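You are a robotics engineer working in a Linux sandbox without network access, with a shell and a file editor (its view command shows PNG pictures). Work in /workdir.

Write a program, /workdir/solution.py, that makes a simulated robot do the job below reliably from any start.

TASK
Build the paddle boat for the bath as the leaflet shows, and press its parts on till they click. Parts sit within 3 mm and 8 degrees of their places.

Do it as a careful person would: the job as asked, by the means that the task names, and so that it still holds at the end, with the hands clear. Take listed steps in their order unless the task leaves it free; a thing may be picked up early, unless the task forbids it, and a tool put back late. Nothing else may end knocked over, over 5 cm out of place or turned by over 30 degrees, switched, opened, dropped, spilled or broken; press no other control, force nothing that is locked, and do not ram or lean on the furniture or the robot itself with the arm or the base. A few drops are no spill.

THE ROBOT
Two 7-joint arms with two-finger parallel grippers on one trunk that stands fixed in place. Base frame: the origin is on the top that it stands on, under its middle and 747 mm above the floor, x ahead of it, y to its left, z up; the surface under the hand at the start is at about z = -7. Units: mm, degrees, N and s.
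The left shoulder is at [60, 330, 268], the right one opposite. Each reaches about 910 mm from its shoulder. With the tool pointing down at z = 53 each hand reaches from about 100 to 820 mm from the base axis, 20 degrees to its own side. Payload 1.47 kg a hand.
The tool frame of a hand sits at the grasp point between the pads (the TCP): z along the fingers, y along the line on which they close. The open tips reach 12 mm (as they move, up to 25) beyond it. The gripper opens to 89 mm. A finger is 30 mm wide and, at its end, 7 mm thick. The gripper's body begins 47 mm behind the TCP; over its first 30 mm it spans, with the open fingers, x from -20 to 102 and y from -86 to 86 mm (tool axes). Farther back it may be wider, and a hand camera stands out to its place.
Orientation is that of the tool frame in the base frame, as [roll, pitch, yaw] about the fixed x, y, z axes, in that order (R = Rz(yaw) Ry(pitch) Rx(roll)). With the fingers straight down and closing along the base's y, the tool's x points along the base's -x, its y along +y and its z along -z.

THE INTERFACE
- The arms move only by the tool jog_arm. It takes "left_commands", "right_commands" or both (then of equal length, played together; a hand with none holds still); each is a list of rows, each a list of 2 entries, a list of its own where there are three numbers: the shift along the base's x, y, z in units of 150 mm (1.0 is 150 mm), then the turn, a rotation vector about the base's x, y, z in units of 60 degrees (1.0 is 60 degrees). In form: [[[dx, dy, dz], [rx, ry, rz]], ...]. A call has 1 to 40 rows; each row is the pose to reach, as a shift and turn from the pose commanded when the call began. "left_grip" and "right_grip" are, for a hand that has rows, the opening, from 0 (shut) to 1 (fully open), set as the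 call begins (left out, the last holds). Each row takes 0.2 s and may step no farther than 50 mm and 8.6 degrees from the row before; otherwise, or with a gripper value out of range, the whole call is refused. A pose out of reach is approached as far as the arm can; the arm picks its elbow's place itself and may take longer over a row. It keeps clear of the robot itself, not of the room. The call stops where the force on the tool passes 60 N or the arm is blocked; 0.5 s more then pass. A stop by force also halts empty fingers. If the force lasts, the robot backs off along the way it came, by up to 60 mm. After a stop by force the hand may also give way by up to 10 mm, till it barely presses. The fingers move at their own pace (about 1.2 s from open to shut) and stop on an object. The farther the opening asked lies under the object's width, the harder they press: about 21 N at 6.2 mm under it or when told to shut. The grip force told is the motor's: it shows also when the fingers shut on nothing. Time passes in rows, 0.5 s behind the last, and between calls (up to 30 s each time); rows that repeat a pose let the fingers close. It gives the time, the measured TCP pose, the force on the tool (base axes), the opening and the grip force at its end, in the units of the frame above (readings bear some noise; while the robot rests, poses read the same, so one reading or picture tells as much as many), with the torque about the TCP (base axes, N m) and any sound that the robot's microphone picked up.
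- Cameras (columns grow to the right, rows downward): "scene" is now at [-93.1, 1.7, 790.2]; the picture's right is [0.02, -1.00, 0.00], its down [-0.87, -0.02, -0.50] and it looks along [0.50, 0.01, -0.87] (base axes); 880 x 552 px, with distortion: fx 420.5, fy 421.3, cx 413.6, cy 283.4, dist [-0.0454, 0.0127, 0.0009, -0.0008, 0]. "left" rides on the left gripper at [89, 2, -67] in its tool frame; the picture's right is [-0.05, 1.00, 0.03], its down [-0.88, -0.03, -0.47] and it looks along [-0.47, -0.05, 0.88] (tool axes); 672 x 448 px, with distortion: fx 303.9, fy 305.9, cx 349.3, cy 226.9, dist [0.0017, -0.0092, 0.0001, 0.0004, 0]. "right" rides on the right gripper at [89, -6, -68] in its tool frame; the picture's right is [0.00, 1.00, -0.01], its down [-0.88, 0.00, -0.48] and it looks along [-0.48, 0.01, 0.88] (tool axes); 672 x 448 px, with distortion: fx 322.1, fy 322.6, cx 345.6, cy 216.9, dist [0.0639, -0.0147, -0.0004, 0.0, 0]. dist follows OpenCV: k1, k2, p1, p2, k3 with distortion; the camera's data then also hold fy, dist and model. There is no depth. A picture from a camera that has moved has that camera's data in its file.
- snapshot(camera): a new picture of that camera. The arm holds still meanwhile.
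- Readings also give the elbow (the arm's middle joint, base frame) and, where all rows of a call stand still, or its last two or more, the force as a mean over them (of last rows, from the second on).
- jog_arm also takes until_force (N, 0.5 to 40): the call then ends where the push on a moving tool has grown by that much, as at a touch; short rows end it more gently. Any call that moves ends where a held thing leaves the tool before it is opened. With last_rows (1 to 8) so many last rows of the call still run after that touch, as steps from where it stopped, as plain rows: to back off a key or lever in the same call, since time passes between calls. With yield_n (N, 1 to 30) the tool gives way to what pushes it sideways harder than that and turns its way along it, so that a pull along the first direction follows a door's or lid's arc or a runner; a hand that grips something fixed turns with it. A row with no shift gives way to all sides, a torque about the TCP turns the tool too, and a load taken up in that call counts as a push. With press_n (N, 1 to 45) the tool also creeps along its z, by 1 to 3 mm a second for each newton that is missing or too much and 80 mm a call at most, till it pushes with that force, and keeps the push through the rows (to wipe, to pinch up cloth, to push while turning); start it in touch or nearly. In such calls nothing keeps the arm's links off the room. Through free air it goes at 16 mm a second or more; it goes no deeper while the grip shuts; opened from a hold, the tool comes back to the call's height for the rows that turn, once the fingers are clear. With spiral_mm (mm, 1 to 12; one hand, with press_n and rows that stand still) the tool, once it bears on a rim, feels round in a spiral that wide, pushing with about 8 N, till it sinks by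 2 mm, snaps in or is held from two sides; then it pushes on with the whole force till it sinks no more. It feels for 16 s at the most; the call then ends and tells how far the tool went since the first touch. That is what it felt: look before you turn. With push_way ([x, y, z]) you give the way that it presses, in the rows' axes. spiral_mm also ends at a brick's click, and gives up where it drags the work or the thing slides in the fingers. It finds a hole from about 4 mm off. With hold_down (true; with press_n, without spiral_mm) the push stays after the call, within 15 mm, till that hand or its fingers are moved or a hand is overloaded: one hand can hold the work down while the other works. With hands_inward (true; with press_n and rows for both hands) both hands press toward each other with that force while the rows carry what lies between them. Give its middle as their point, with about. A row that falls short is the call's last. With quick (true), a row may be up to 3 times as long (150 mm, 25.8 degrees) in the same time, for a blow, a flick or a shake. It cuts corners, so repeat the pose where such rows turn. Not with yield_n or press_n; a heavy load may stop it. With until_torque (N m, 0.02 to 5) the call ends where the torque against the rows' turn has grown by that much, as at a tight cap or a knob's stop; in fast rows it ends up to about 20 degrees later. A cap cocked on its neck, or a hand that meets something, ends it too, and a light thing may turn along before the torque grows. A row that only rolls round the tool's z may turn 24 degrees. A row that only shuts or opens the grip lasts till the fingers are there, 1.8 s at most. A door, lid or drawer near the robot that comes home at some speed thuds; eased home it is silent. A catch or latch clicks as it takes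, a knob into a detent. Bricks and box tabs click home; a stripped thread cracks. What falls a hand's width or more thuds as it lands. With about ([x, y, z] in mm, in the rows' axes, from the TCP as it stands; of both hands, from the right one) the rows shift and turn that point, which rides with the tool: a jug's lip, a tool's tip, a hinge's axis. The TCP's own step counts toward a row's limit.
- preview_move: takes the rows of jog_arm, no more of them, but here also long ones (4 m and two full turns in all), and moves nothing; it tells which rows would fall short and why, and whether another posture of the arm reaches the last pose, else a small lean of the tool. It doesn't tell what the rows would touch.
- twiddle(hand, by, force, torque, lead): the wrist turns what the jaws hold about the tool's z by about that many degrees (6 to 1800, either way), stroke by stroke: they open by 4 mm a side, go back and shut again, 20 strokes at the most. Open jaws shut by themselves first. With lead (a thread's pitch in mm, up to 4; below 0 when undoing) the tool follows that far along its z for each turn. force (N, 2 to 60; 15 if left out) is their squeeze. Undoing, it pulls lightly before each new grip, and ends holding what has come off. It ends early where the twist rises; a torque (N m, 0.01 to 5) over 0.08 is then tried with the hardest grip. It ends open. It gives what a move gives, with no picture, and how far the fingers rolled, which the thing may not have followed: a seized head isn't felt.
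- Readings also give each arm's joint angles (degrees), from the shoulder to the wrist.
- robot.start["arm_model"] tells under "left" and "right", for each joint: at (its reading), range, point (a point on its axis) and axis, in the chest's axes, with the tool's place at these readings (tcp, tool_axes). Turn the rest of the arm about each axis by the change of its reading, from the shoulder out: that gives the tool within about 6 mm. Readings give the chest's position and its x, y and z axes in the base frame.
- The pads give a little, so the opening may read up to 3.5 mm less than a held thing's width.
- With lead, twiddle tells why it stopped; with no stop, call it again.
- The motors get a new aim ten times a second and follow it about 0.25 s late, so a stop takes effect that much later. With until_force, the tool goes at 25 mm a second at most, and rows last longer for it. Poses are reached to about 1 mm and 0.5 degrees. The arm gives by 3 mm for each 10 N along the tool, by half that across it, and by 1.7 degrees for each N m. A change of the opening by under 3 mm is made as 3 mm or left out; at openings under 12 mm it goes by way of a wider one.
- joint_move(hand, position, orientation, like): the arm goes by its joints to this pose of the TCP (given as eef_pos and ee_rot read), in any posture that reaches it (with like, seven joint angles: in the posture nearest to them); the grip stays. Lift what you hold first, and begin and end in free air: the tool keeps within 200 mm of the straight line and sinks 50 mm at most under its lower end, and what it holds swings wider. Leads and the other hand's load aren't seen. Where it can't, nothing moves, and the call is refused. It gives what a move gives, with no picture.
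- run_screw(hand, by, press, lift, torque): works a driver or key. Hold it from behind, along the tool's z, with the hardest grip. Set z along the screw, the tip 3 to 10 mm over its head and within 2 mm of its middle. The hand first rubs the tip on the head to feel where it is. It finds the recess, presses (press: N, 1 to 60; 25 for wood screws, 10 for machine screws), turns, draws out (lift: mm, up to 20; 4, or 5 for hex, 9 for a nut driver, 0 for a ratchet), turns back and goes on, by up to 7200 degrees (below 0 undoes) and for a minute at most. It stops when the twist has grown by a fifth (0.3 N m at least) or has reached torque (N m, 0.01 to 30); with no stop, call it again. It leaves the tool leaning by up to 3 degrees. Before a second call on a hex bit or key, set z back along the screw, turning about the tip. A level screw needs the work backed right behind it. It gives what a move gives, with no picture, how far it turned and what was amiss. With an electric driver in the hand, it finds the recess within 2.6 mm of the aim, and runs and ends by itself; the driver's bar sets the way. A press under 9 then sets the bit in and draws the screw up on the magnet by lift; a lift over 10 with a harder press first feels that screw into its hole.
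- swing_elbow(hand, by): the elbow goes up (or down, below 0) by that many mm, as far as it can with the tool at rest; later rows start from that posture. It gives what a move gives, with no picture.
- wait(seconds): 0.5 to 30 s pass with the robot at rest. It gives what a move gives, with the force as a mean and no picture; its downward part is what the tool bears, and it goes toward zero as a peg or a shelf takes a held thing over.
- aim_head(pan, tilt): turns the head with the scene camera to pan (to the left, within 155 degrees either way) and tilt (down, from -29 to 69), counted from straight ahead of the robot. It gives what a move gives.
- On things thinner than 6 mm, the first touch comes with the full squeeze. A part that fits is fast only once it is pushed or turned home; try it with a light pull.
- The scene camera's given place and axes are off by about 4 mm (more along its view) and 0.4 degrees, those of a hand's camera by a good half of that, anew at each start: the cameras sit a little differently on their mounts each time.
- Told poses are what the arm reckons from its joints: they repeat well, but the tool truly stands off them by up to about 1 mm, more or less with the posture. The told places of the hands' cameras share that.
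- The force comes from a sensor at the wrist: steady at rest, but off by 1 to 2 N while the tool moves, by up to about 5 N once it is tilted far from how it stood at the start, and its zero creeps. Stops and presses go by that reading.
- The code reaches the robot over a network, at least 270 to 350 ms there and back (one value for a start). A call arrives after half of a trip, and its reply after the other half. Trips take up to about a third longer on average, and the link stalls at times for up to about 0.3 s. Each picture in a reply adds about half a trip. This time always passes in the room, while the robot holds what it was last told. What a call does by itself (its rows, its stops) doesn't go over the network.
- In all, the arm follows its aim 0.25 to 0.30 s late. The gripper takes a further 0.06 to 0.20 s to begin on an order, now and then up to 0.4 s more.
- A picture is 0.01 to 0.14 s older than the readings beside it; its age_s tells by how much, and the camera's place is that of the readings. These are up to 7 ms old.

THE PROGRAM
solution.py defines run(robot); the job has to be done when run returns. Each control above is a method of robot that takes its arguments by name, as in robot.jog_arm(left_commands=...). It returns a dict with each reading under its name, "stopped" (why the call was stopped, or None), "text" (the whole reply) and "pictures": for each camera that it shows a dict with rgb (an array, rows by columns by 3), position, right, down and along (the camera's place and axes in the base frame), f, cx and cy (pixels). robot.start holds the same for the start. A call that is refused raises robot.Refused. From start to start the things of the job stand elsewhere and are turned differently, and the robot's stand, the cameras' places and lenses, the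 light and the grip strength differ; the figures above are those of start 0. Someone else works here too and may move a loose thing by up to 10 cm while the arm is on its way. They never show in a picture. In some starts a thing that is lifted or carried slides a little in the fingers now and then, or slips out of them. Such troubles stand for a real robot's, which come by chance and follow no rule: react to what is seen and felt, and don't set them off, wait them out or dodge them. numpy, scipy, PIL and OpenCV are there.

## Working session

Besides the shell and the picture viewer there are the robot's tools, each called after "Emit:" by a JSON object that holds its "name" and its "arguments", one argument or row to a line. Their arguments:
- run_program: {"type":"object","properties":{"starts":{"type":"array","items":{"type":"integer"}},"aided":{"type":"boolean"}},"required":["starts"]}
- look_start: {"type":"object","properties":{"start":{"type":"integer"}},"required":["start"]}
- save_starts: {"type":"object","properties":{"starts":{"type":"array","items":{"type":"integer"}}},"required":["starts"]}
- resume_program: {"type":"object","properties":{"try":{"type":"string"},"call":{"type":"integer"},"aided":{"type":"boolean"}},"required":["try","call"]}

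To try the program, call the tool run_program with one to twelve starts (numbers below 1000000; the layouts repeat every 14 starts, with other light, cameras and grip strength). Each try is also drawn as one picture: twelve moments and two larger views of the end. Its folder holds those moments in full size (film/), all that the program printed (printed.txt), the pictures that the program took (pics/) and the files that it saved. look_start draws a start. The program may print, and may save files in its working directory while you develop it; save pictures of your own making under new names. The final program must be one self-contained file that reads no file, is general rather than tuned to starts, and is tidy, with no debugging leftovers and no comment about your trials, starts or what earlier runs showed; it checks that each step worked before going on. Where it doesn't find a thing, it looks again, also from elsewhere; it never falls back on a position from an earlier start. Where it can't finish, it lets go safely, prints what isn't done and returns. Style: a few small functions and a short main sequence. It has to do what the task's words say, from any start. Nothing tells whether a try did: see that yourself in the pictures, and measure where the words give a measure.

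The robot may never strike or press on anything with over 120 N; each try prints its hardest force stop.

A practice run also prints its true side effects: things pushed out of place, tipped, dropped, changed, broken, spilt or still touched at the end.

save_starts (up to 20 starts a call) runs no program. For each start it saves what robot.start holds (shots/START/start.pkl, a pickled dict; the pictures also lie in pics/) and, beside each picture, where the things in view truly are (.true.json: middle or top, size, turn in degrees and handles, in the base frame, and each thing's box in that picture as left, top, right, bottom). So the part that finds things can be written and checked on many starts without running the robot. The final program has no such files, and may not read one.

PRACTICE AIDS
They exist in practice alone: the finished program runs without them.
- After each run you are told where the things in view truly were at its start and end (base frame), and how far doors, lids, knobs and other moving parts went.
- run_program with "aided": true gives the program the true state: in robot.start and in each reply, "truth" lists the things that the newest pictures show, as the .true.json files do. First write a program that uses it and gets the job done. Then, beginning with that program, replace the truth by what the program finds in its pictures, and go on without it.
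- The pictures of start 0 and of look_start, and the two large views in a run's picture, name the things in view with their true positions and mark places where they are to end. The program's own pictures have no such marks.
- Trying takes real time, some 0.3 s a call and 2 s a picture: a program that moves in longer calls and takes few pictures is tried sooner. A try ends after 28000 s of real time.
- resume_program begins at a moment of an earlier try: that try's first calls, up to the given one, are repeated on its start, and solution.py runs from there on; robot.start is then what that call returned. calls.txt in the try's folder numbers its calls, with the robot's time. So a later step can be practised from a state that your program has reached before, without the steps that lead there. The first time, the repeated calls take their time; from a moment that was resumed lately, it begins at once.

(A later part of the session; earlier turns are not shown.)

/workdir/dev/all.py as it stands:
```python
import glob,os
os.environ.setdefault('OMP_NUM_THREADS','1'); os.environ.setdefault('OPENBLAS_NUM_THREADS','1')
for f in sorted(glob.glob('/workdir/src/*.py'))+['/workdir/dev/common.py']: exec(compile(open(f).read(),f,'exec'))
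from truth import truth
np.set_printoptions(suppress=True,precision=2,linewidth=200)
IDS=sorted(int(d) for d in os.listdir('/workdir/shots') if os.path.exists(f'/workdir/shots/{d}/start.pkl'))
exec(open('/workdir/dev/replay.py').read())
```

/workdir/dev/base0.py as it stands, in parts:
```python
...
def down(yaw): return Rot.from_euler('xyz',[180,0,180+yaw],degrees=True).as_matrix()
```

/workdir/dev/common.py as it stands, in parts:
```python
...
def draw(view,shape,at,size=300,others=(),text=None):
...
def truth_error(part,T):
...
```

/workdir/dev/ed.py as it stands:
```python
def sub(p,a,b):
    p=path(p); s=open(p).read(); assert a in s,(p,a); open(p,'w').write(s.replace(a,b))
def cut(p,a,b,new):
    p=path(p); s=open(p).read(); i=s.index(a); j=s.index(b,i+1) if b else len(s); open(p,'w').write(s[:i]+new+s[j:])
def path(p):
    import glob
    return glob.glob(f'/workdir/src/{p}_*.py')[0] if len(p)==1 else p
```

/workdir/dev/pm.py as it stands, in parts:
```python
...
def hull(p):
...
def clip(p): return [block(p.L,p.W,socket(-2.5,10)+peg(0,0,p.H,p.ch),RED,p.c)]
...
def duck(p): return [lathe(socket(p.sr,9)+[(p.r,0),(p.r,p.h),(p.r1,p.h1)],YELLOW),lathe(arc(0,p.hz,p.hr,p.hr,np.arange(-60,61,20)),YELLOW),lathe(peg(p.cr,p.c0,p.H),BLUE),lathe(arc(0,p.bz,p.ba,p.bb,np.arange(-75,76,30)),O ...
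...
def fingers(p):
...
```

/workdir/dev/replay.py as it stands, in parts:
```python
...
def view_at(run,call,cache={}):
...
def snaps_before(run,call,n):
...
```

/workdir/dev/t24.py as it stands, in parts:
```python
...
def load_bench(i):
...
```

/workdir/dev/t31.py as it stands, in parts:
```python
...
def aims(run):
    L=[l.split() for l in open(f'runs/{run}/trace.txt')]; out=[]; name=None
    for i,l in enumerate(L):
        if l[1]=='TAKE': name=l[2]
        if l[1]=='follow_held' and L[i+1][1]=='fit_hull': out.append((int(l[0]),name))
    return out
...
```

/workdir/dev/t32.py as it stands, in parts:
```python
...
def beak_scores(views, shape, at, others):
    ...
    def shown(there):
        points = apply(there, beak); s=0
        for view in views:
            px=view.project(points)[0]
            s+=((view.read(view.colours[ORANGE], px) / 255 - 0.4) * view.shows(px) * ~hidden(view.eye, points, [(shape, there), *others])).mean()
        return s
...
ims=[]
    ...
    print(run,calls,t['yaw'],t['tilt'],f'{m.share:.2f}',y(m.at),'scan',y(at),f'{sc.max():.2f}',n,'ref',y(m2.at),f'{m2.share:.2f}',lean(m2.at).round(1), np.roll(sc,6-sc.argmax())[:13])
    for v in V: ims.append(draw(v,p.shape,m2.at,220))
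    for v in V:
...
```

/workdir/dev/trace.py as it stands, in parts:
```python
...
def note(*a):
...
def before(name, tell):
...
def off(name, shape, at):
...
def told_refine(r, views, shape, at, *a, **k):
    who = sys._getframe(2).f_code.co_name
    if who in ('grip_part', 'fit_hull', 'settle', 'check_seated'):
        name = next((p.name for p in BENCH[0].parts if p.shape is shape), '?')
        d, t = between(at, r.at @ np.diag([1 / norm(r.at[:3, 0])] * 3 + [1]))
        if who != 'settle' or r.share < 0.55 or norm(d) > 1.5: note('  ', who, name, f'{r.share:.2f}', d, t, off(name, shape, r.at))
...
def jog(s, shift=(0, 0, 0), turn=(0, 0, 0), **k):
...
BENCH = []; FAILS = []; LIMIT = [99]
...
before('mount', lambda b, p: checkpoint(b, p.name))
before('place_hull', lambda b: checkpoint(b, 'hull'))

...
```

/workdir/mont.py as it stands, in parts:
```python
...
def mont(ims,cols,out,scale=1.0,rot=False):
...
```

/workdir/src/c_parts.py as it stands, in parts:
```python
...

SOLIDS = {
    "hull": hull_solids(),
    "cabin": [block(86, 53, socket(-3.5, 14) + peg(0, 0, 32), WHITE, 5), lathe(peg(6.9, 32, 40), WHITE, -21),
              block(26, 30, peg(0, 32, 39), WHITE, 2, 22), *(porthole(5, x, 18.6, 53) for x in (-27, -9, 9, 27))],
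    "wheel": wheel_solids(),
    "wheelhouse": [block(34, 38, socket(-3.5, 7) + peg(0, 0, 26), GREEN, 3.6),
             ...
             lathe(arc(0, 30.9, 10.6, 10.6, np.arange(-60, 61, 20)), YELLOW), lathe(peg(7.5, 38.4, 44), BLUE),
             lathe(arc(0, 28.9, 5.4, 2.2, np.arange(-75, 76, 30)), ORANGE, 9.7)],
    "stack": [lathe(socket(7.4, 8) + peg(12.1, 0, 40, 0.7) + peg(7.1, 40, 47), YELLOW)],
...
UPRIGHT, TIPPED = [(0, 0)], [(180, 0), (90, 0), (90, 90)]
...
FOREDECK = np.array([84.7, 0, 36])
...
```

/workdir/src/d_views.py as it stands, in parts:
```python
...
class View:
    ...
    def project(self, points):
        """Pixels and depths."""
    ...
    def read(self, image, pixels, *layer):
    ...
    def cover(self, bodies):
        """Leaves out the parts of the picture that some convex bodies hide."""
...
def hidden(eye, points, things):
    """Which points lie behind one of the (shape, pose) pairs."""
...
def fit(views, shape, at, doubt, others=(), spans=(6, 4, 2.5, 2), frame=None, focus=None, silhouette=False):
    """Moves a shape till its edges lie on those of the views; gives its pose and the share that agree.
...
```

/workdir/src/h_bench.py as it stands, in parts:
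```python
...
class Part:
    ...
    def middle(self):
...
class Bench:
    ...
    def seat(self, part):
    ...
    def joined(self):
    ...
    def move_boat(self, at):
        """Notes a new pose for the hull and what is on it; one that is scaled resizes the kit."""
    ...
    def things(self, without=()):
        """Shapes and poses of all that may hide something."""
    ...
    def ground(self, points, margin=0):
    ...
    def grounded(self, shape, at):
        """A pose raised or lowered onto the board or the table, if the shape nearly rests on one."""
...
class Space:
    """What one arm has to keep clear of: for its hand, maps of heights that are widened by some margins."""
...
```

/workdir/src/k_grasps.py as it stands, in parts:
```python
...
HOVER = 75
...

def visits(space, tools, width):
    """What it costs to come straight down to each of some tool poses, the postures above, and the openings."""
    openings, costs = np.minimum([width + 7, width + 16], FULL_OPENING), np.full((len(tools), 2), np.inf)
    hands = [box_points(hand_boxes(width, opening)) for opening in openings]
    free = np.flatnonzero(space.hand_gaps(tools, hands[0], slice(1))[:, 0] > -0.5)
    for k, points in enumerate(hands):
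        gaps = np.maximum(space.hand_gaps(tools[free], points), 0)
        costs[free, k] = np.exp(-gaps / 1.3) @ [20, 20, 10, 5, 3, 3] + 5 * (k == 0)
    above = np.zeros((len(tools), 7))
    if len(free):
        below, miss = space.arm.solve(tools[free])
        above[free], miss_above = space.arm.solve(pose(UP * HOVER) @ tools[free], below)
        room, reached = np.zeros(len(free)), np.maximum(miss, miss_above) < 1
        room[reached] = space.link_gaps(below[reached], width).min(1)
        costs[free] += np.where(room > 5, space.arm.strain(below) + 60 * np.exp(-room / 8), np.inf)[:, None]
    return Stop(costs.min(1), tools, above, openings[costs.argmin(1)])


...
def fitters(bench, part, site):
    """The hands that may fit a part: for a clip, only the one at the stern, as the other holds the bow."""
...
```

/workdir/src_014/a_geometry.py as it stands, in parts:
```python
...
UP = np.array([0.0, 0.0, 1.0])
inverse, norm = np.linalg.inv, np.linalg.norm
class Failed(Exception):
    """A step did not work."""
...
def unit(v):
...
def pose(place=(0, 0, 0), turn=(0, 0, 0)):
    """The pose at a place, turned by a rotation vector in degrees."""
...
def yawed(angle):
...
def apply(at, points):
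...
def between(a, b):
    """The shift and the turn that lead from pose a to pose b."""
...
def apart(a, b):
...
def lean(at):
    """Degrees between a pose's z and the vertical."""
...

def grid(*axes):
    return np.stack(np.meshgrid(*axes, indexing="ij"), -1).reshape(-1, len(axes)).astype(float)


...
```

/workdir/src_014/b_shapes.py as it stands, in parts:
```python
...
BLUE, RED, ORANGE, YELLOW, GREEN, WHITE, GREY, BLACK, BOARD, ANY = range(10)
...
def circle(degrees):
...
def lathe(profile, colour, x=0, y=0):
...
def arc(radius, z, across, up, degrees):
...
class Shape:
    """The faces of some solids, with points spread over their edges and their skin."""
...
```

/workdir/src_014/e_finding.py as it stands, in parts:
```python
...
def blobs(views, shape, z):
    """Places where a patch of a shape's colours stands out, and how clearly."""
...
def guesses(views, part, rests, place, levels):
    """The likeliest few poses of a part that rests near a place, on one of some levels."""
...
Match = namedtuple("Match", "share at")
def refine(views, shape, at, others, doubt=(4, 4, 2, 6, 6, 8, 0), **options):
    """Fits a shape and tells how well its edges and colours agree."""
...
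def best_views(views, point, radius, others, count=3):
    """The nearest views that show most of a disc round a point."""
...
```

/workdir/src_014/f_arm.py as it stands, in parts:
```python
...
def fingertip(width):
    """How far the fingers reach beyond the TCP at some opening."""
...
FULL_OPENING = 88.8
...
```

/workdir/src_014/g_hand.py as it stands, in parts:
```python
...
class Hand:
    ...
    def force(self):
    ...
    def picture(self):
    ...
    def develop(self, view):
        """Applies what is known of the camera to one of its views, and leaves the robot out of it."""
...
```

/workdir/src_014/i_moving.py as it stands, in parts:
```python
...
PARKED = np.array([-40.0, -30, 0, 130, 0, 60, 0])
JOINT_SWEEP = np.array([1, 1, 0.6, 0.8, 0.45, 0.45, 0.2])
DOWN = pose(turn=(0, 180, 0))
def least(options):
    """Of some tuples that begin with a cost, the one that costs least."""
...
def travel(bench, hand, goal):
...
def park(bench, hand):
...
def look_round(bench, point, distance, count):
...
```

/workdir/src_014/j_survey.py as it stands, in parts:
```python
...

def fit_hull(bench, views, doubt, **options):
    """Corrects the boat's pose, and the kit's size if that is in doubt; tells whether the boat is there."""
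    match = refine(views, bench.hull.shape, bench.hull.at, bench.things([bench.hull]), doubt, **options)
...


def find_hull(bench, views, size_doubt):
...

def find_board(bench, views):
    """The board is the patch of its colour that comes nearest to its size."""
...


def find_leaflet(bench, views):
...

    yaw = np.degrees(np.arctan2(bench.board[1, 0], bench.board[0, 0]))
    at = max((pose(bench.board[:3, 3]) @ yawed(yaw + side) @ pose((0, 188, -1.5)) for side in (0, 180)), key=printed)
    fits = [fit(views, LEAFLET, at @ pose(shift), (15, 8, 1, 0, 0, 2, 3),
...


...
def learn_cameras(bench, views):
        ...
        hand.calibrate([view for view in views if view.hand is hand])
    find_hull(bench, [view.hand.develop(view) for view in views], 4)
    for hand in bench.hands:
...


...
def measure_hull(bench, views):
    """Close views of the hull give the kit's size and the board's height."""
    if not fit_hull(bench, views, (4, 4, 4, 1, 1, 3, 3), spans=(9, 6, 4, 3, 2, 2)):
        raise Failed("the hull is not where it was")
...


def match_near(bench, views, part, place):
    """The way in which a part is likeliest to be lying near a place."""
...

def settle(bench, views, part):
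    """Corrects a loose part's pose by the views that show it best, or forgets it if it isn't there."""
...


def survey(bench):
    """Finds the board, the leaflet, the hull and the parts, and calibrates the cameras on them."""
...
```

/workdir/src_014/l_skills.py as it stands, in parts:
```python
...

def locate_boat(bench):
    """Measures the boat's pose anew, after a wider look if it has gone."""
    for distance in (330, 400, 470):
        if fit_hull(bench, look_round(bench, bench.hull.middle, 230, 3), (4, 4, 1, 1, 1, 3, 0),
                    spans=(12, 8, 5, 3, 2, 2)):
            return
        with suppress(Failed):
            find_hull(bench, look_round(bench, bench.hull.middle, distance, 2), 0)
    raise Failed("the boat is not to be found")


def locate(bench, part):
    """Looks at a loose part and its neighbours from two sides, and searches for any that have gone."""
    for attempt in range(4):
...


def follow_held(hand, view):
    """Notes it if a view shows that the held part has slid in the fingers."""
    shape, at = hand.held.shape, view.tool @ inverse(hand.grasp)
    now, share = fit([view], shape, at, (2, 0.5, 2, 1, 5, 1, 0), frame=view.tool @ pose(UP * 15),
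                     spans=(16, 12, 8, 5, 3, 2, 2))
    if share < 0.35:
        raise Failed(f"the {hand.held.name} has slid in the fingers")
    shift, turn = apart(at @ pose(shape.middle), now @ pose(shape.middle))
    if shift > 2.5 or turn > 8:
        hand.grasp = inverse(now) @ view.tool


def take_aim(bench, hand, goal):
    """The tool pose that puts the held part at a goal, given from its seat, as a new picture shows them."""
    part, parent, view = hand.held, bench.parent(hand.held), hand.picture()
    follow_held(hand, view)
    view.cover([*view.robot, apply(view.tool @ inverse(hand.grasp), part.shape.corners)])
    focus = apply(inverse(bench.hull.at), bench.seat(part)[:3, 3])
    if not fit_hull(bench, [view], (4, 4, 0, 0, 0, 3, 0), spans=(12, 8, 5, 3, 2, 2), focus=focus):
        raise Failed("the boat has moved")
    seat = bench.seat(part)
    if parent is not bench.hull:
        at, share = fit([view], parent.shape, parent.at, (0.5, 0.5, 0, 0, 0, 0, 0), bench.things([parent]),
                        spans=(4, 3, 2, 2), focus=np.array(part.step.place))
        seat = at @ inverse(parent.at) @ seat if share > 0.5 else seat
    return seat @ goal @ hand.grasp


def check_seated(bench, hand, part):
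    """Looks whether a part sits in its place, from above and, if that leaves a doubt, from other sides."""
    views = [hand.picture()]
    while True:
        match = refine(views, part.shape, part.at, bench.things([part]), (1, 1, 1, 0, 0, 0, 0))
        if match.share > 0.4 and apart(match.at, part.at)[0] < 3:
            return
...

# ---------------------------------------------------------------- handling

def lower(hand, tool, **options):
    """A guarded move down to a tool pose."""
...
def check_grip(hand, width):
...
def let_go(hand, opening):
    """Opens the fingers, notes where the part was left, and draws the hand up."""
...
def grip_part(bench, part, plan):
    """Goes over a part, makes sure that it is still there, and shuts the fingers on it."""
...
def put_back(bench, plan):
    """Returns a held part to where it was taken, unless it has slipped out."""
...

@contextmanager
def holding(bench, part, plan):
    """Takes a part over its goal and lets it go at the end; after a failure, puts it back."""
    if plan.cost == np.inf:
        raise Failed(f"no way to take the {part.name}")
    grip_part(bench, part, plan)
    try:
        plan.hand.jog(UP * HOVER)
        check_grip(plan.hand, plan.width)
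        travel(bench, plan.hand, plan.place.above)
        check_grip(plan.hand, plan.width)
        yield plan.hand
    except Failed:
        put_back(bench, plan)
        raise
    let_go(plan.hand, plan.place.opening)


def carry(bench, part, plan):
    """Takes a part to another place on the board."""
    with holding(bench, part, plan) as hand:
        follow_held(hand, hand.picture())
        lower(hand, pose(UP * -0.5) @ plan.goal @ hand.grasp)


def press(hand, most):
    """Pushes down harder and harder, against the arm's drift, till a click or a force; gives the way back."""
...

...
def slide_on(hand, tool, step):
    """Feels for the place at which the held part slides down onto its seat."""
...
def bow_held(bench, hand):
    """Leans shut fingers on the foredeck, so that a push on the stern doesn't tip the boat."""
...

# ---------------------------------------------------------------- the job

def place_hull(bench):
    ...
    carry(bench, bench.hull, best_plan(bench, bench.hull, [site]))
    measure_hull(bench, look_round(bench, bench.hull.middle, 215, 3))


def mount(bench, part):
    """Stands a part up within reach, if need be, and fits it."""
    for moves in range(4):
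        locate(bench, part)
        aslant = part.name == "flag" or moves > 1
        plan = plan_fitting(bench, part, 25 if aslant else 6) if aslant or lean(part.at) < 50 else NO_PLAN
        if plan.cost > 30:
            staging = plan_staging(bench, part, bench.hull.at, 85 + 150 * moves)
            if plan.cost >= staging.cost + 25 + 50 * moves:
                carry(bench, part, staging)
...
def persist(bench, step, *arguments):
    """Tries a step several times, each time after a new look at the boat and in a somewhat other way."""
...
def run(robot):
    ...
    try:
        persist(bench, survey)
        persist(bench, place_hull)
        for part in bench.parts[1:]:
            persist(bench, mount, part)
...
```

View /workdir/v/a.png

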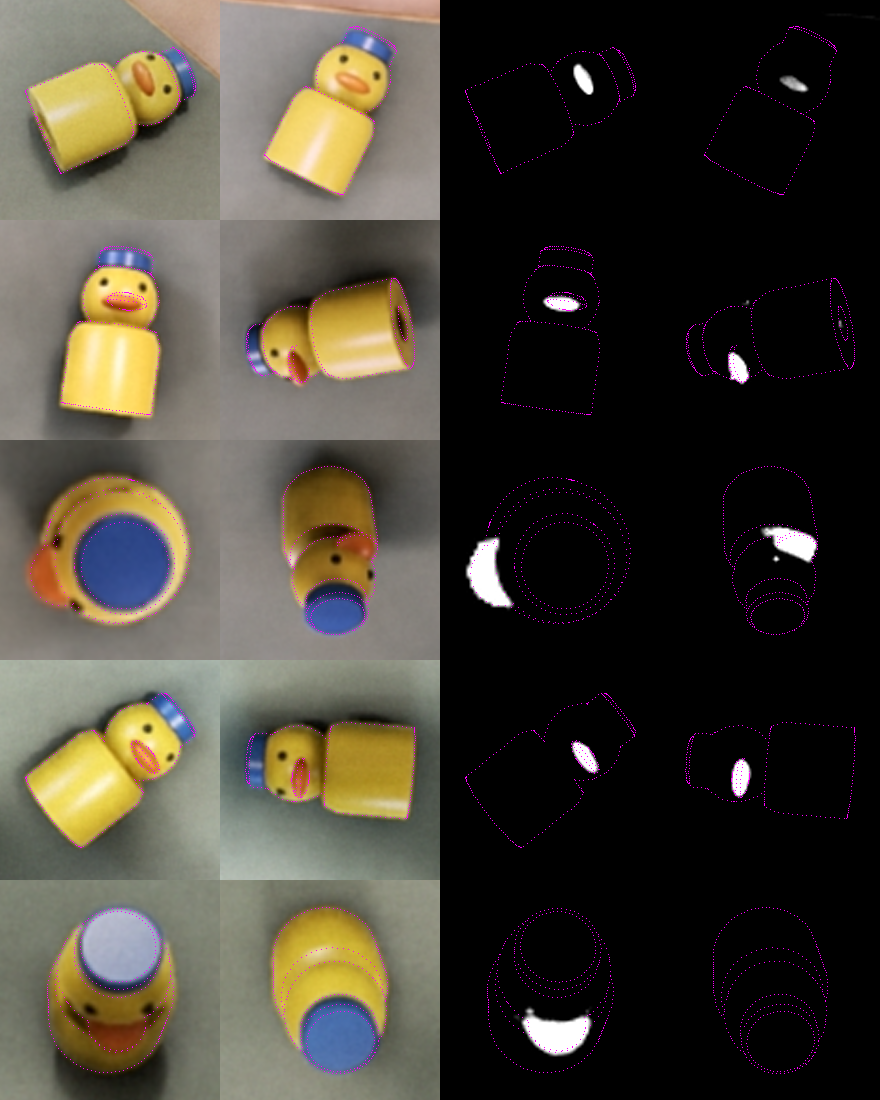

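```bash
cd /workdir && sed -i 's/255 - 0.4/255 - 0.08/' dev/t32.py && python3 - <<'E'
s=open('/workdir/dev/t32.py').read()
s=s.replace("    for v in V: ims.append(draw(v,p.shape,m2.at,220))","""    A=m2.at
    if t['tilt']==0: A=pose(m2.at[:3,3])@yawed(t['yaw']); A=refine(V,p.shape,A,[],(2,2,2,0,0,0,0)).at
    az,el=grid(np.arange(-70,71,1),np.arange(-30,45,1)).T
    S=np.c_[np.cos(np.radians(el))[:,None]*circle(az),np.sin(np.radians(el))]*10.8+[0,0,30.9]
    for v in V:
        P=apply(A,S*b.scale); vis=(unit(v.eye-P)*unit(P-apply(A,UP*30.9*b.scale))).sum(1)>0.35
        L=cv2.remap(v.lab[...,0],np.float32(v.project(P)[0])[None],None,cv2.INTER_CUBIC)[0]
        for sd in (-1,1):
            k=vis&(az*sd>12)&(az*sd<55)&(el>3)&(el<35)
            if k.sum()>900: i=np.flatnonzero(k)[L[k].argmin()]; print('    eye',az[i],el[i],S[i])
    bk=Shape(SOLIDS['duck'][3:],b.scale); hd=Shape(SOLIDS['duck'][:3],b.scale)
    a2,sh=fit(V,bk,A,(0.7,1,1,0,0,0,8),[(hd,A)],frame=A@pose(bk.middle),spans=(3,2,2,2)); print('    beak',apply(inverse(A)@a2,bk.middle)/b.scale,norm(a2[:3,0]).round(2),round(sh,2))
    for v in V: ims.append(draw(v,p.shape,m2.at,220))""")
open('/workdir/dev/t33.py','w').write(s)
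E
python3 dev/t33.py | cut -c1-120
```

```text
014_start4 (527, 529) -7.0 98 0.65 155.8 scan -77.4 0.38 13 ref -81.3 0.59 94.3 [ 0.13  0.22  0.25  0.22  0.34  0.34  0.
    eye -42.0 22.0 [ 7.44 -6.7  34.95]
    eye 19.0 21.0 [ 9.53  3.28 34.77]
    eye -45.0 14.0 [ 7.41 -7.41 33.51]
    eye 13.0 14.0 [10.21  2.36 33.51]
    beak [ 9.72  0.12 29.04] 1.0 0.25
014_start4 (544, 546) 52.0 100 0.61 12.8 scan 12.8 0.67 13 ref 12.3 0.62 98.3 [0.27 0.33 0.47 0.52 0.6  0.66 0.67 0.48 0
    eye -39.0 12.0 [ 8.21 -6.65 33.15]
    eye 20.0 12.0 [ 9.93  3.61 33.15]
    eye 27.0 19.0 [ 9.1   4.64 34.42]
    beak [ 9.67  0.11 28.71] 1.0 0.53
014_start4 (562, 564) -74.0 0 0.66 -74.4 scan -74.4 0.63 13 ref -74.2 0.66 1.0 [0.23 0.29 0.41 0.46 0.48 0.55 0.63 0.63 
    eye 35.0 17.0 [ 8.46  5.92 34.06]
    beak [ 9.76 -0.19 28.82] 1.02 0.68
014_start1 (635, 637) -94.0 98 0.81 52.2 scan -98.5 0.52 14 ref -97.7 0.81 98.5 [0.23 0.26 0.29 0.28 0.38 0.44 0.52 0.35
    eye -31.0 16.0 [ 8.9  -5.35 33.88]
    eye 28.0 17.0 [ 9.12  4.85 34.06]
    eye 32.0 18.0 [ 8.71  5.44 34.24]
    beak [ 9.67 -0.   28.92] 0.98 0.8
014_start1 (652, 654) 79.0 0 0.62 80.8 scan 80.8 0.20 14 ref 81.1 0.62 0.4 [0.05 0.05 0.13 0.13 0.14 0.2  0.2  0.2  0.15
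    eye -29.0 22.0 [ 8.76 -4.85 34.95]
    eye 34.0 17.0 [ 8.56  5.78 34.06]
    beak [ 9.63  0.35 28.78] 1.01 0.73
```

```bash
cd /workdir && python3 - <<'E'
exec(open('dev/ed.py').read())
sub('c','''             lathe(arc(0, 28.9, 5.4, 2.2, np.arange(-75, 76, 30)), ORANGE, 9.7)],''','''             BEAK, *(lathe(arc(0, 33.9, 1.4, 1.4, np.arange(-75, 76, 30)), BLACK, 8.6, y) for y in (-5.1, 5.1))],''')
sub('c','SOLIDS = {','BEAK = lathe(arc(0, 28.9, 5.4, 2.2, np.arange(-75, 76, 30)), ORANGE, 9.7)\nSOLIDS = {')
cut('j','def settle(','def survey(','''def turn_to_beak(bench, views, duck, at):
    """A pose of the duck, turned about its axis so that the beak lies on the orange in some views."""
    def shown(there):
        points, total = apply(there, BEAK[0][1:-1, ::2].reshape(-1, 3) * bench.scale), 0
        for view in views:
            orange = view.read(view.colours[ORANGE], view.project(points)[0]) / 255
            total += (orange - 0.08) @ ~hidden(view.eye, points, [(duck.shape, there)])
        return total

    return max((at @ yawed(angle) for angle in range(0, 360, 4)), key=shown)


def settle(bench, views, part):
    """Corrects a loose part's pose by the views that show it best, or forgets it if it isn't there."""
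    others = bench.things([part])
    views = best_views(views, part.middle, part.shape.radius, others)
    match = refine(views, part.shape, part.at, others)
    if part.name == "duck":
        match = refine(views, part.shape, turn_to_beak(bench, views, part, match.at), others, spans=(3, 2, 2, 2))
    if lean(match.at) < 8:
        upright = refine(views, part.shape, levelled(match.at), others, (2, 2, 2, 0, 0, 8, 0), spans=(3, 2, 2))
        match = upright if upright.share > 0.9 * match.share else match
    part.at = bench.grounded(part.shape, match.at) if match.share > 0.45 else None


''')
sub('a','def grid(','''def heading(at):
    return np.degrees(np.arctan2(at[1, 0], at[0, 0]))


def levelled(at):
    return pose(at[:3, 3]) @ yawed(heading(at))


def grid(''')
sub('j','''    yaw = np.degrees(np.arctan2(bench.board[1, 0], bench.board[0, 0]))
    at = max((pose(bench.board[:3, 3]) @ yawed(yaw + side) @ pose((0, 188, -1.5)) for side in (0, 180)), key=printed)''','''    at = max((levelled(bench.board) @ yawed(side) @ pose((0, 188, -1.5)) for side in (0, 180)), key=printed)''')
sub('a','''def heading(at):
    return np.degrees(np.arctan2(at[1, 0], at[0, 0]))


def levelled(at):
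    return pose(at[:3, 3]) @ yawed(heading(at))
''','''def levelled(at):
    return pose(at[:3, 3]) @ yawed(np.degrees(np.arctan2(at[1, 0], at[0, 0])))
''')
E
cat > dev/t32.py <<'E'
exec(open('/workdir/dev/all.py').read())
ims=[]
for run,calls in (('014_start4',(527,529)),('014_start4',(544,546)),('014_start4',(562,564)),('014_start1',(635,637)),('014_start1',(652,654))):
    bv=[view_at(run,c) for c in snaps_before(run,calls[1],2)]; b=bv[0][0]; V=[x[1] for x in bv]; t=[t for t in V[0].truth if 'duck' in t['name']][0]
    p=next(p for p in b.parts if p.name=='duck'); p.at=None
    m=match_near(b,V,p,np.array(t['centre'])); y=lambda a:np.degrees(np.arctan2(a[1,0],a[0,0])).round(1); out=[]
    for r in (0,37,130,201):
        t0=time.time(); p.at=pose((1,-1,0))@m.at@yawed(r); settle(b,V,p); out.append(y(p.at) if t['tilt']<5 else np.degrees(np.arctan2(p.at[2,1],p.at[2,0])).round(1))
    print(run,calls,t['yaw'],t['tilt'],np.array(out),lean(p.at).round(1),truth_error(p,V[0].truth)[0],round(time.time()-t0,1),[v.hand.name for v in V])
    for v in V: ims.append(draw(v,p.shape,p.at,240))
mont(ims,5,'v/a.png')
E
python3 dev/t32.py
```

```text
014_start4 (527, 529) -7.0 98 [-10.4  -2.7 -10.8  -2.7] 94.3 [-0.56 -0.13  0.97] 0.3 ['right', 'left']
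014_start4 (544, 546) 52.0 100 [-4.1 -1.8 -5.1 -3.3] 99.6 [ 0.12  1.41 -0.34] 0.3 ['left', 'left']
014_start4 (562, 564) -74.0 0 [-73.1 -73.1 -73.3 -73. ] 0.0 [-0.41  0.67  0.12] 0.3 ['left', 'left']
014_start1 (635, 637) -94.0 98 [-1.1 -1.3 -1.  -0.4] 98.4 [ 0.    0.43 -1.16] 0.3 ['left', 'left']
014_start1 (652, 654) 79.0 0 [81.  81.  81.1 81.1] 0.0 [-0.33  0.11 -0.45] 0.3 ['left', 'left']
```

View /workdir/v/a.png

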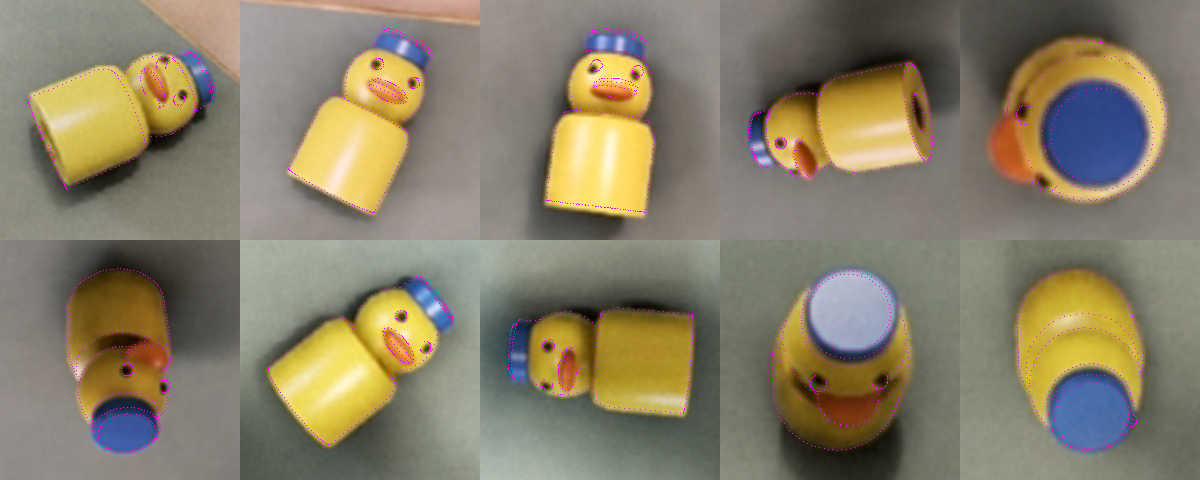

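```bash
cd /workdir && python3 - <<'E'
exec(open('dev/ed.py').read())
cut('j','def fit_hull(','def find_board(','''def fit_boat(bench, views, doubt=(4, 4, 0, 0, 0, 3, 0), focus=None):
    """Corrects the boat's pose, and the kit's size if that is in doubt; tells whether the boat is there."""
    match = refine(views, bench.boat().shape, bench.hull.at, bench.things([bench.hull, *bench.joined()]), doubt,
                   spans=(12, 8, 5, 3, 2, 2), focus=focus)
    if match.share > 0.38:
        bench.move_boat(match.at)
    return match.share > 0.38


def find_boat(bench, views, size_doubt):
    """Searches some views for the boat and gives its pose."""
    boat, found = bench.boat(), []
    places, clarity = blobs(views, bench.hull.shape, 30)
    for place in places[np.argsort(-clarity)[:3]]:
        near = best_views(views, place, boat.shape.radius, [], 4)
        found += [refine(near, boat.shape, at, [], (8, 8, 4, 0, 0, 5, size_doubt), spans=(14, 10, 7, 5, 3, 2))
                  for at in near and guesses(near, boat, UPRIGHT, place, [3])]
    match = max(found, key=lambda match: match.share, default=Match(0, None))
    if match.share < 0.25:
        raise Failed("the hull is not to be seen")
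    return match.at


''')
sub('j','    find_hull(bench, [view.hand.develop(view) for view in views], 4)','    bench.move_boat(find_boat(bench, [view.hand.develop(view) for view in views], 4))')
sub('j','    if not fit_hull(bench, views, (4, 4, 4, 1, 1, 3, 3), spans=(9, 6, 4, 3, 2, 2)):','    if not fit_boat(bench, views, (4, 4, 4, 0, 0, 3, 3)):')
sub('k','''def visits(space, tools, width):''','''def visits(space, tools, width, spare=(7, 16)):''')
sub('k','np.minimum([width + 7, width + 16], FULL_OPENING)','np.minimum(np.add(width, spare), FULL_OPENING)')
cut('l','def locate_boat(','def locate(','''def locate_boat(bench):
    """Measures the boat's pose anew, after a wider look if it has gone."""
    for distance in (330, 400, 470):
        if fit_boat(bench, look_round(bench, bench.hull.middle, 230, 2)):
            return
        with suppress(Failed):
            at = find_boat(bench, look_round(bench, bench.hull.middle, distance, 2), 0)
            at[2, 3] = bench.ground(at[:3, 3])
            bench.move_boat(at)
    raise Failed("the boat is not to be found")


''')
cut('l','def follow_held(','# ---------------------------------------------------------------- handling','''def follow_held(hand, view):
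    """Notes where a view shows the held part, which may have slid in the fingers."""
    part, at = hand.held, view.tool @ inverse(hand.grasp)
    frame = pose(at[:3, 3] - view.tool[:3, 3]) @ view.tool
    now, share = fit([view], part.shape, at, (1, 0.3, 0, 0, 0, 2 * (part.kind.turn == 360), 0), frame=frame,
                     spans=(9, 6, 4, 2, 2), focus=np.zeros(3))
    if share < 0.45 or apart(at, now)[0] > 2.5:
        now, share = fit([view], part.shape, at, (2, 0.5, 3, 1, 5, 1, 0), frame=view.tool @ pose(UP * 15),
                         spans=(20, 16, 12, 8, 5, 3, 2, 2))
    if share < 0.35:
        raise Failed(f"the {part.name} has slid in the fingers")
    hand.grasp = inverse(now) @ view.tool


def take_aim(bench, hand, goal):
    """The tool pose that puts the held part at a goal, given from its seat, as a new picture shows them."""
    part, view = hand.held, hand.picture()
    follow_held(hand, view)
    view.cover([*view.robot, apply(view.tool @ inverse(hand.grasp), part.shape.corners)])
    if not fit_boat(bench, [view], focus=np.array(part.step.place)):
        raise Failed("the boat has moved")
    return bench.seat(part) @ goal @ hand.grasp


def check_seated(bench, part, views):
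    """Looks whether a part sits in its place, and from other sides too if some views leave a doubt."""
    match = refine(views, part.shape, part.at, bench.things([part]), (1, 1, 1, 0, 0, 0, 0))
    if match.share < 0.4 or apart(match.at, part.at)[0] > 3:
        if len(views) > 1:
            raise Failed(f"the {part.name} isn't in its place")
        check_seated(bench, part, look_round(bench, part.middle, 200, 3))


''')
cut('l','@contextmanager\ndef holding(','def press(','''@contextmanager
def holding(bench, part, plan):
    """Takes a part over its goal; puts it back if something fails while it is held."""
    if plan.cost == np.inf:
        raise Failed(f"no way to take the {part.name}")
    grip_part(bench, part, plan)
    try:
        plan.hand.jog(UP * HOVER)
        check_grip(plan.hand, plan.width)
        travel(bench, plan.hand, plan.place.above)
        check_grip(plan.hand, plan.width)
        yield plan.hand
    finally:
        if plan.hand.held:
            put_back(bench, plan)


def carry(bench, part, plan):
    """Takes a part to another place on the board."""
    with holding(bench, part, plan) as hand:
        follow_held(hand, hand.picture())
        lower(hand, pose(UP * -0.5) @ plan.goal @ hand.grasp)
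        let_go(hand, plan.place.opening)


''')
cut('l','@contextmanager\ndef bow_held(','# ---------------------------------------------------------------- the job','''def plan_touch(bench, hand, other_posture, point):
    """The cost, the tool pose and the posture above it for holding shut fingertips just over a point of the boat."""
    ways = grid([-2.5, 0, 2.5], [-2.5, 0, 2.5], [fingertip(0) + 4], range(0, 360, 30))
    tools = np.array([bench.hull.at @ pose(point + way[:3]) @ yawed(way[3]) @ DOWN for way in ways])
    stops = visits(Space(bench, hand, other_posture), tools, 0, (0, 0))
    costs = stops.cost + 3 * norm(ways[:, :2], axis=1) + 0.1 * norm((stops.above - hand.posture) * JOINT_SWEEP, axis=1)
    return costs.min(), hand, tools[costs.argmin()], stops.above[costs.argmin()]


@contextmanager
def pressing(bench, hands, point, force):
    """Pushes the shut fingers of one of some hands down on a point of the boat, till a click or a force."""
    cost, hand, tool, above = least(
        plan_touch(bench, hand, PARKED if hand.other in hands else hand.other.posture, point) for hand in hands)
    if cost == np.inf:
        raise Failed("no way to press on the boat")
    if hand.other in hands:
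        park(bench, hand.other)
    hand.jog(opening=0)
    travel(bench, hand, above)
    hand.clicked, way_back = False, ()
    try:
        lower(hand, tool)
        hand.jog(UP * -8, step=1.5, until_force=3)
        way_back = press(hand, force)
        yield hand
    finally:
        hand.jog(*way_back)
        hand.jog(UP * HOVER)
        hand.jog(opening=FULL_OPENING)


def press_home(bench, part):
    """Presses on the top of a part that stands on its seat till it clicks."""
    top = part.shape.dust[norm(part.shape.dust[:, :2], axis=1) < 2, 2].max()
    point = np.multiply(part.step.place, bench.scale) + UP * top
    with pressing(bench, fitters(bench, part, bench.hull.at), point, 49) as hand:
        if not hand.clicked:
            raise Failed(f"the {part.name} doesn't click")
    return hand


def fit_on(bench, part, plan):
    """Takes a part to its seat and presses it home if it has a catch; for a clip, with the bow held down."""
    goal = inverse(bench.seat(part)) @ plan.goal
    with holding(bench, part, plan) as hand:
        tool = take_aim(bench, hand, goal)
        with pressing(bench, [hand.other], FOREDECK * bench.scale, 15) if part.name == "clip" else nullcontext():
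            lower(hand, pose(UP * (part.step.travel + 10)) @ tool)
            hand.clicked = False
            slide_on(hand, take_aim(bench, hand, goal), part.step)
            if not part.step.drop:
                hand.jog(*press(hand, 9))
            let_go(hand, plan.place.opening)
            part.at = bench.seat(part) @ pose(UP * -part.step.drop) @ goal
            if not (part.step.drop or hand.clicked):
                hand = press_home(bench, part)
    views = [hand.picture()]
    if part.step.drop:
        check_seated(bench, part, views)
    part.mounted = True
    fit_boat(bench, views)


''')
sub('l','''    measure_hull(bench, look_round(bench, bench.hull.middle, 215, 3))

''','''    measure_hull(bench, look_round(bench, bench.hull.middle, 215, 3))


def feel_level(bench):
    """Corrects the height of the hull and the board by a touch on the deck."""
    with pressing(bench, bench.hands, FOREDECK * bench.scale, 3) as hand:
        rise = hand.tool[2, 3] - fingertip(0) - apply(bench.hull.at, FOREDECK * bench.scale)[2]
    if abs(rise) > 4:
        raise Failed("the deck isn't where it was seen")
    bench.board, bench.hull.at = pose(UP * rise) @ bench.board, pose(UP * rise) @ bench.hull.at

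''')
sub('l','''        persist(bench, survey)
        persist(bench, place_hull)
''','''        for step in (survey, place_hull, feel_level):
            persist(bench, step)
''')
s=open('dev/trace.py').read().replace("'fit_hull'","'fit_boat'").replace("if p.shape is shape), '?')\n        d, t = between(at, r.at","if p.shape is shape), 'hull'); shape = BENCH[0].hull.shape if name == 'hull' else shape\n        d, t = between(at, r.at")
s=s.replace("before('place_hull'","before('press_home', lambda b, p: note('   HOME'))\nafter('feel_level', lambda r, b: note('   level', off('hull', b.hull.shape, b.hull.at)))\nbefore('place_hull'")
open('dev/trace.py','w').write(s)
E
cat dev/digest.py; cat dev/fake.py; sed -i 's/fit_hull/fit_boat/' dev/t31.py; (python3 dev/t24.py 10 4 > v/o1.txt 2>&1 &  python3 dev/t24.py 0 12 > v/o2.txt 2>&1; wait); cat v/o1.txt v/o2.txt
```

```text
import sys,re,numpy as np
V=lambda s:np.array(s.split(),float)
for run in sys.argv[1:]:
    print('==',run); line=''; aim=None
    for l in open(f'/workdir/runs/{run}/trace.txt'):
        w=l.split(); br=re.findall(r'\[([-\d. e+]*)\]',l)
        if w[1]=='TAKE':
            if line: print(line)
            line=f"{w[0]} {w[2]} {w[3][0]}{w[5]} {w[8]}"; aim=None
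        elif w[1]=='FAILED': line+=' !!'+l[l.index('FAILED')+7:].split('[')[0][:45]
        elif w[1]=='width': line+=' w'+w[2]
        elif w[1]=='aim': aim=V(br[0]); line+=' |'
        elif w[1]=='check_seated': line+=' seen'+w[3]
        elif w[1]=='SLID': line+=' '+' '.join(w[1:])
        elif w[1]=='jog' and aim is not None:
            sh,p,F=V(br[0]),V(br[2]),V(br[3]); d=p-aim
            if sh[2]<-7.2: line+=f' ({d[0]:.1f},{d[1]:.1f})z{d[2]:.1f}'+('*' if 'snap' in l else '')
            elif 'snap' in l: line+=f' snap{F[2]:.0f}N z{d[2]:.1f}'
        elif w[1]=='jog' and ('stopped' in l and V(br[0])[2]<-8 or 'thud' in l): line+=' STOP'+(' thud' if 'thud' in l else '')
    print(line)
class Fake:
    class Refused(Exception): pass
    def __init__(s,i):
        s.start=pickle.load(open(f'/workdir/shots/{i}/start.pkl','rb')); s.s=dict(s.start); C=pose(s.s['chest position']); C[:3,:3]=np.transpose(s.s['chest axes'])
        s.arms={h:Arm(s.s['arm_model'][h],C) for h in HANDS}; s.n=0; s.quiet=True
    def set(s,h,q):
        T=s.arms[h].forward(q)[0][0]; s.s[h+'_joint angles']=list(q); s.s[h+'_eef_pos']=list(T[:3,3]); s.s[h+'_ee_rot']=list(Rotation.from_matrix(T[:3,:3]).as_euler('xyz',True)); s.n+=1
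        return {**s.s,'stopped':None}
    def joint_move(s,hand,position,orientation,like):
        if not s.quiet: print('  jm',hand,np.round(like),np.round(position))
        return s.set(hand,like)
    def jog_arm(s,**k):
        h='left' if 'left_commands' in k else 'right'; r=np.array(k[h+'_commands'][-1]); q=s.s[h+'_joint angles']; T=s.arms[h].forward(q)[0][0]; T2=pose(turn=r[1]*60)@T; T2[:3,3]=T[:3,3]+r[0]*150
        if h+'_grip' in k: s.s[h+'_gripper_width']=88.8*k[h+'_grip']
        return s.set(h,s.arms[h].solve(T2[None],q)[0][0])
    def snapshot(s,camera): return s.start
== 10 site [347. 103.] 75 6s; duck~ l167(1,1) 1/1; mast~ r43(11,2) 35/60; flag~ l115(34,2) 72/20; hull l11(2,1) 20/20; ballas l17(4,4) 0/0; cabin l6(0,0) 0/0; wheel l11(2,1) 31/0; clip r21(0,6) 1/0; clip r21(0,7) 1/0; vent~ l96(4,2) 8/8; vent~ r28(2,1) 52/30; vent r13(0,3) 0/0; vent ~ NONE; stack~ l27(3,1) 50/40; stack l6(0,0) 0/0; wheelh l6(1,0) 0/0; ring l23(4,4) 1/0; crown l14(1,3) 0/0; roof l14(1,2) 2/0; duck~ l58(5,12) 69/30; duck l13(0,4) 0/0; mast l6(0,0) 0/0 10s; flag l11(1,1) 0/0 82
== 4 site [456.  61.] 90 4s; vent~ r36(5,2) 43/40; hull r5(0,0) 0/0; ballas r12(0,3) 1/0; cabin r5(0,0) 0/0; wheel r8(0,0) 10/0; clip~ l43(19,1) 11/10; clip r20(0,5) 0/0; clip~ r15(1,1) 10/10; clip r19(0,5) 0/0; vent l13(0,3) 0/0; vent~ r32(3,2) 43/40; vent r14(0,6) 0/0; stack~ r26(4,3) 40/50; stack r6(0,0) 0/0; wheelh r28(10,0) 20/20; ring r61(25,5) 19/20; crown r13(1,3) 0/0; roof r13(0,1) 1/0; duck~ l114(16,10) 12/12; duck~ l53(12,17) 28/70; duck l11(0,4) 0/0; mast~ l42(11,5) 35/60; mast l9(3,0) 0/0 11s; flag r91(50,10) 41/50 85
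== 0 site [509.  34.] 120 1s; hull r5(0,0) 0/0; ballas r11(0,3) 1/0; cabin r5(0,0) 1/0; wheel ~ NONE; clip~[46] l14(0,0) 2/0; clip r19(0,5) 0/0; clip~ r17(1,1) 10/10; clip r19(0,5) 0/0; vent~ l40(4,6) 13/70; vent l12(0,3) 0/0; vent~ l99(66,0) 45/40; vent l14(0,3) 0/0; stack~ r32(6,3) 20/70; stack r6(1,0) 0/0; wheelh l32(7,1) 16/20; ring r25(6,3) 0/0; crown r13(1,3) 0/0; roof l32(11,1) 9/10; duck~ l92(2,1) 9/9; duck~ l51(5,5) 69/30; duck l11(0,4) 0/0; mast~ l56(21,0) 55/40; mast l6(0,0) 0/0 13s; flag l83(37,15) 31/60 8s 93
== 12 site [561.  52.] 90 2s; hull r5(0,0) 0/0; ballas l12(0,3) 1/0; cabin r5(0,0) 0/0; wheel l10(2,0) 20/0; clip~ l35(12,1) 30/30; clip r20(0,5) 0/0; clip~ l18(3,1) 9/10; clip r20(0,5) 0/0; vent~ l47(13,6) 13/70; vent r13(0,3) 0/0; vent~ l66(33,0) 42/30; vent r14(0,3) 0/0; stack~ l39(13,4) 20/70; stack l6(0,0) 0/0; wheelh l6(0,1) 0/0; ring r23(4,3) 1/0; crown r14(2,3) 0/0; roof r17(5,1) 3/0; duck~ l100(6,0) 14/14; duck~ l35(2,9) 28/70; duck r11(0,3) 0/0; mast~ l84(49,2) 35/60; mast l6(0,0) 0/0 13s; flag l99(52,16) 40/50 86
```

```bash
cd /workdir && cat > dev/t34.py <<'E'
__name__='x'; exec(open('dev/t24.py').read())
ims=[]
for i in (10,0):
    b=load_bench(i); sp=Space(b,b.hands[1],PARKED); H=sp.maps[0]
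    im=cv2.applyColorMap(np.uint8(np.clip(np.sqrt(np.maximum(H+10,0))*16,0,255)),cv2.COLORMAP_TURBO)[::-1,::-1].copy()
    for p in b.parts:
        x,y=p.middle[:2]; cv2.putText(im,p.name[:6],(int(1000-y)+10,int(1100-x)),0,0.6,(255,255,255),2)
    ims.append(im[:1250,350:1650]); print([(p.name,p.middle[:2].round(),apply(inverse(b.leaflet),p.middle)[:2].round(),p.at[:3,2 if p.name=='vent' else 1].round(2)) for p in b.parts if p.name in('vent','wheel')])
cv2.imwrite('v/a.png',cv2.resize(np.hstack(ims),None,fx=0.6,fy=0.6,interpolation=cv2.INTER_AREA))
cv2.imwrite('v/b.png',np.hstack([cv2.imread(glob.glob(f'shots/{i}/pics/*scene.png')[0]) for i in (10,0)]))
E
python3 dev/t34.py
```

```text
[('wheel', array([209., 177.]), array([ 222., -391.]), array([-0.99,  0.05, -0.16])), ('vent', array([426., -42.]), array([ 417., -125.]), array([-0.99,  0.02,  0.13])), ('vent', array([374., -95.]), array([ 482., -172.]), array([ 0.91, -0.42,  0.03]))]
[('wheel', array([956., 172.]), array([ 465., -206.]), array([-0.4 ,  0.92,  0.  ])), ('vent', array([694., 101.]), array([ 176., -234.]), array([ 0.36, -0.92,  0.12])), ('vent', array([856.,   8.]), array([ 331., -360.]), array([-0.43,  0.9 ,  0.12]))]
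```

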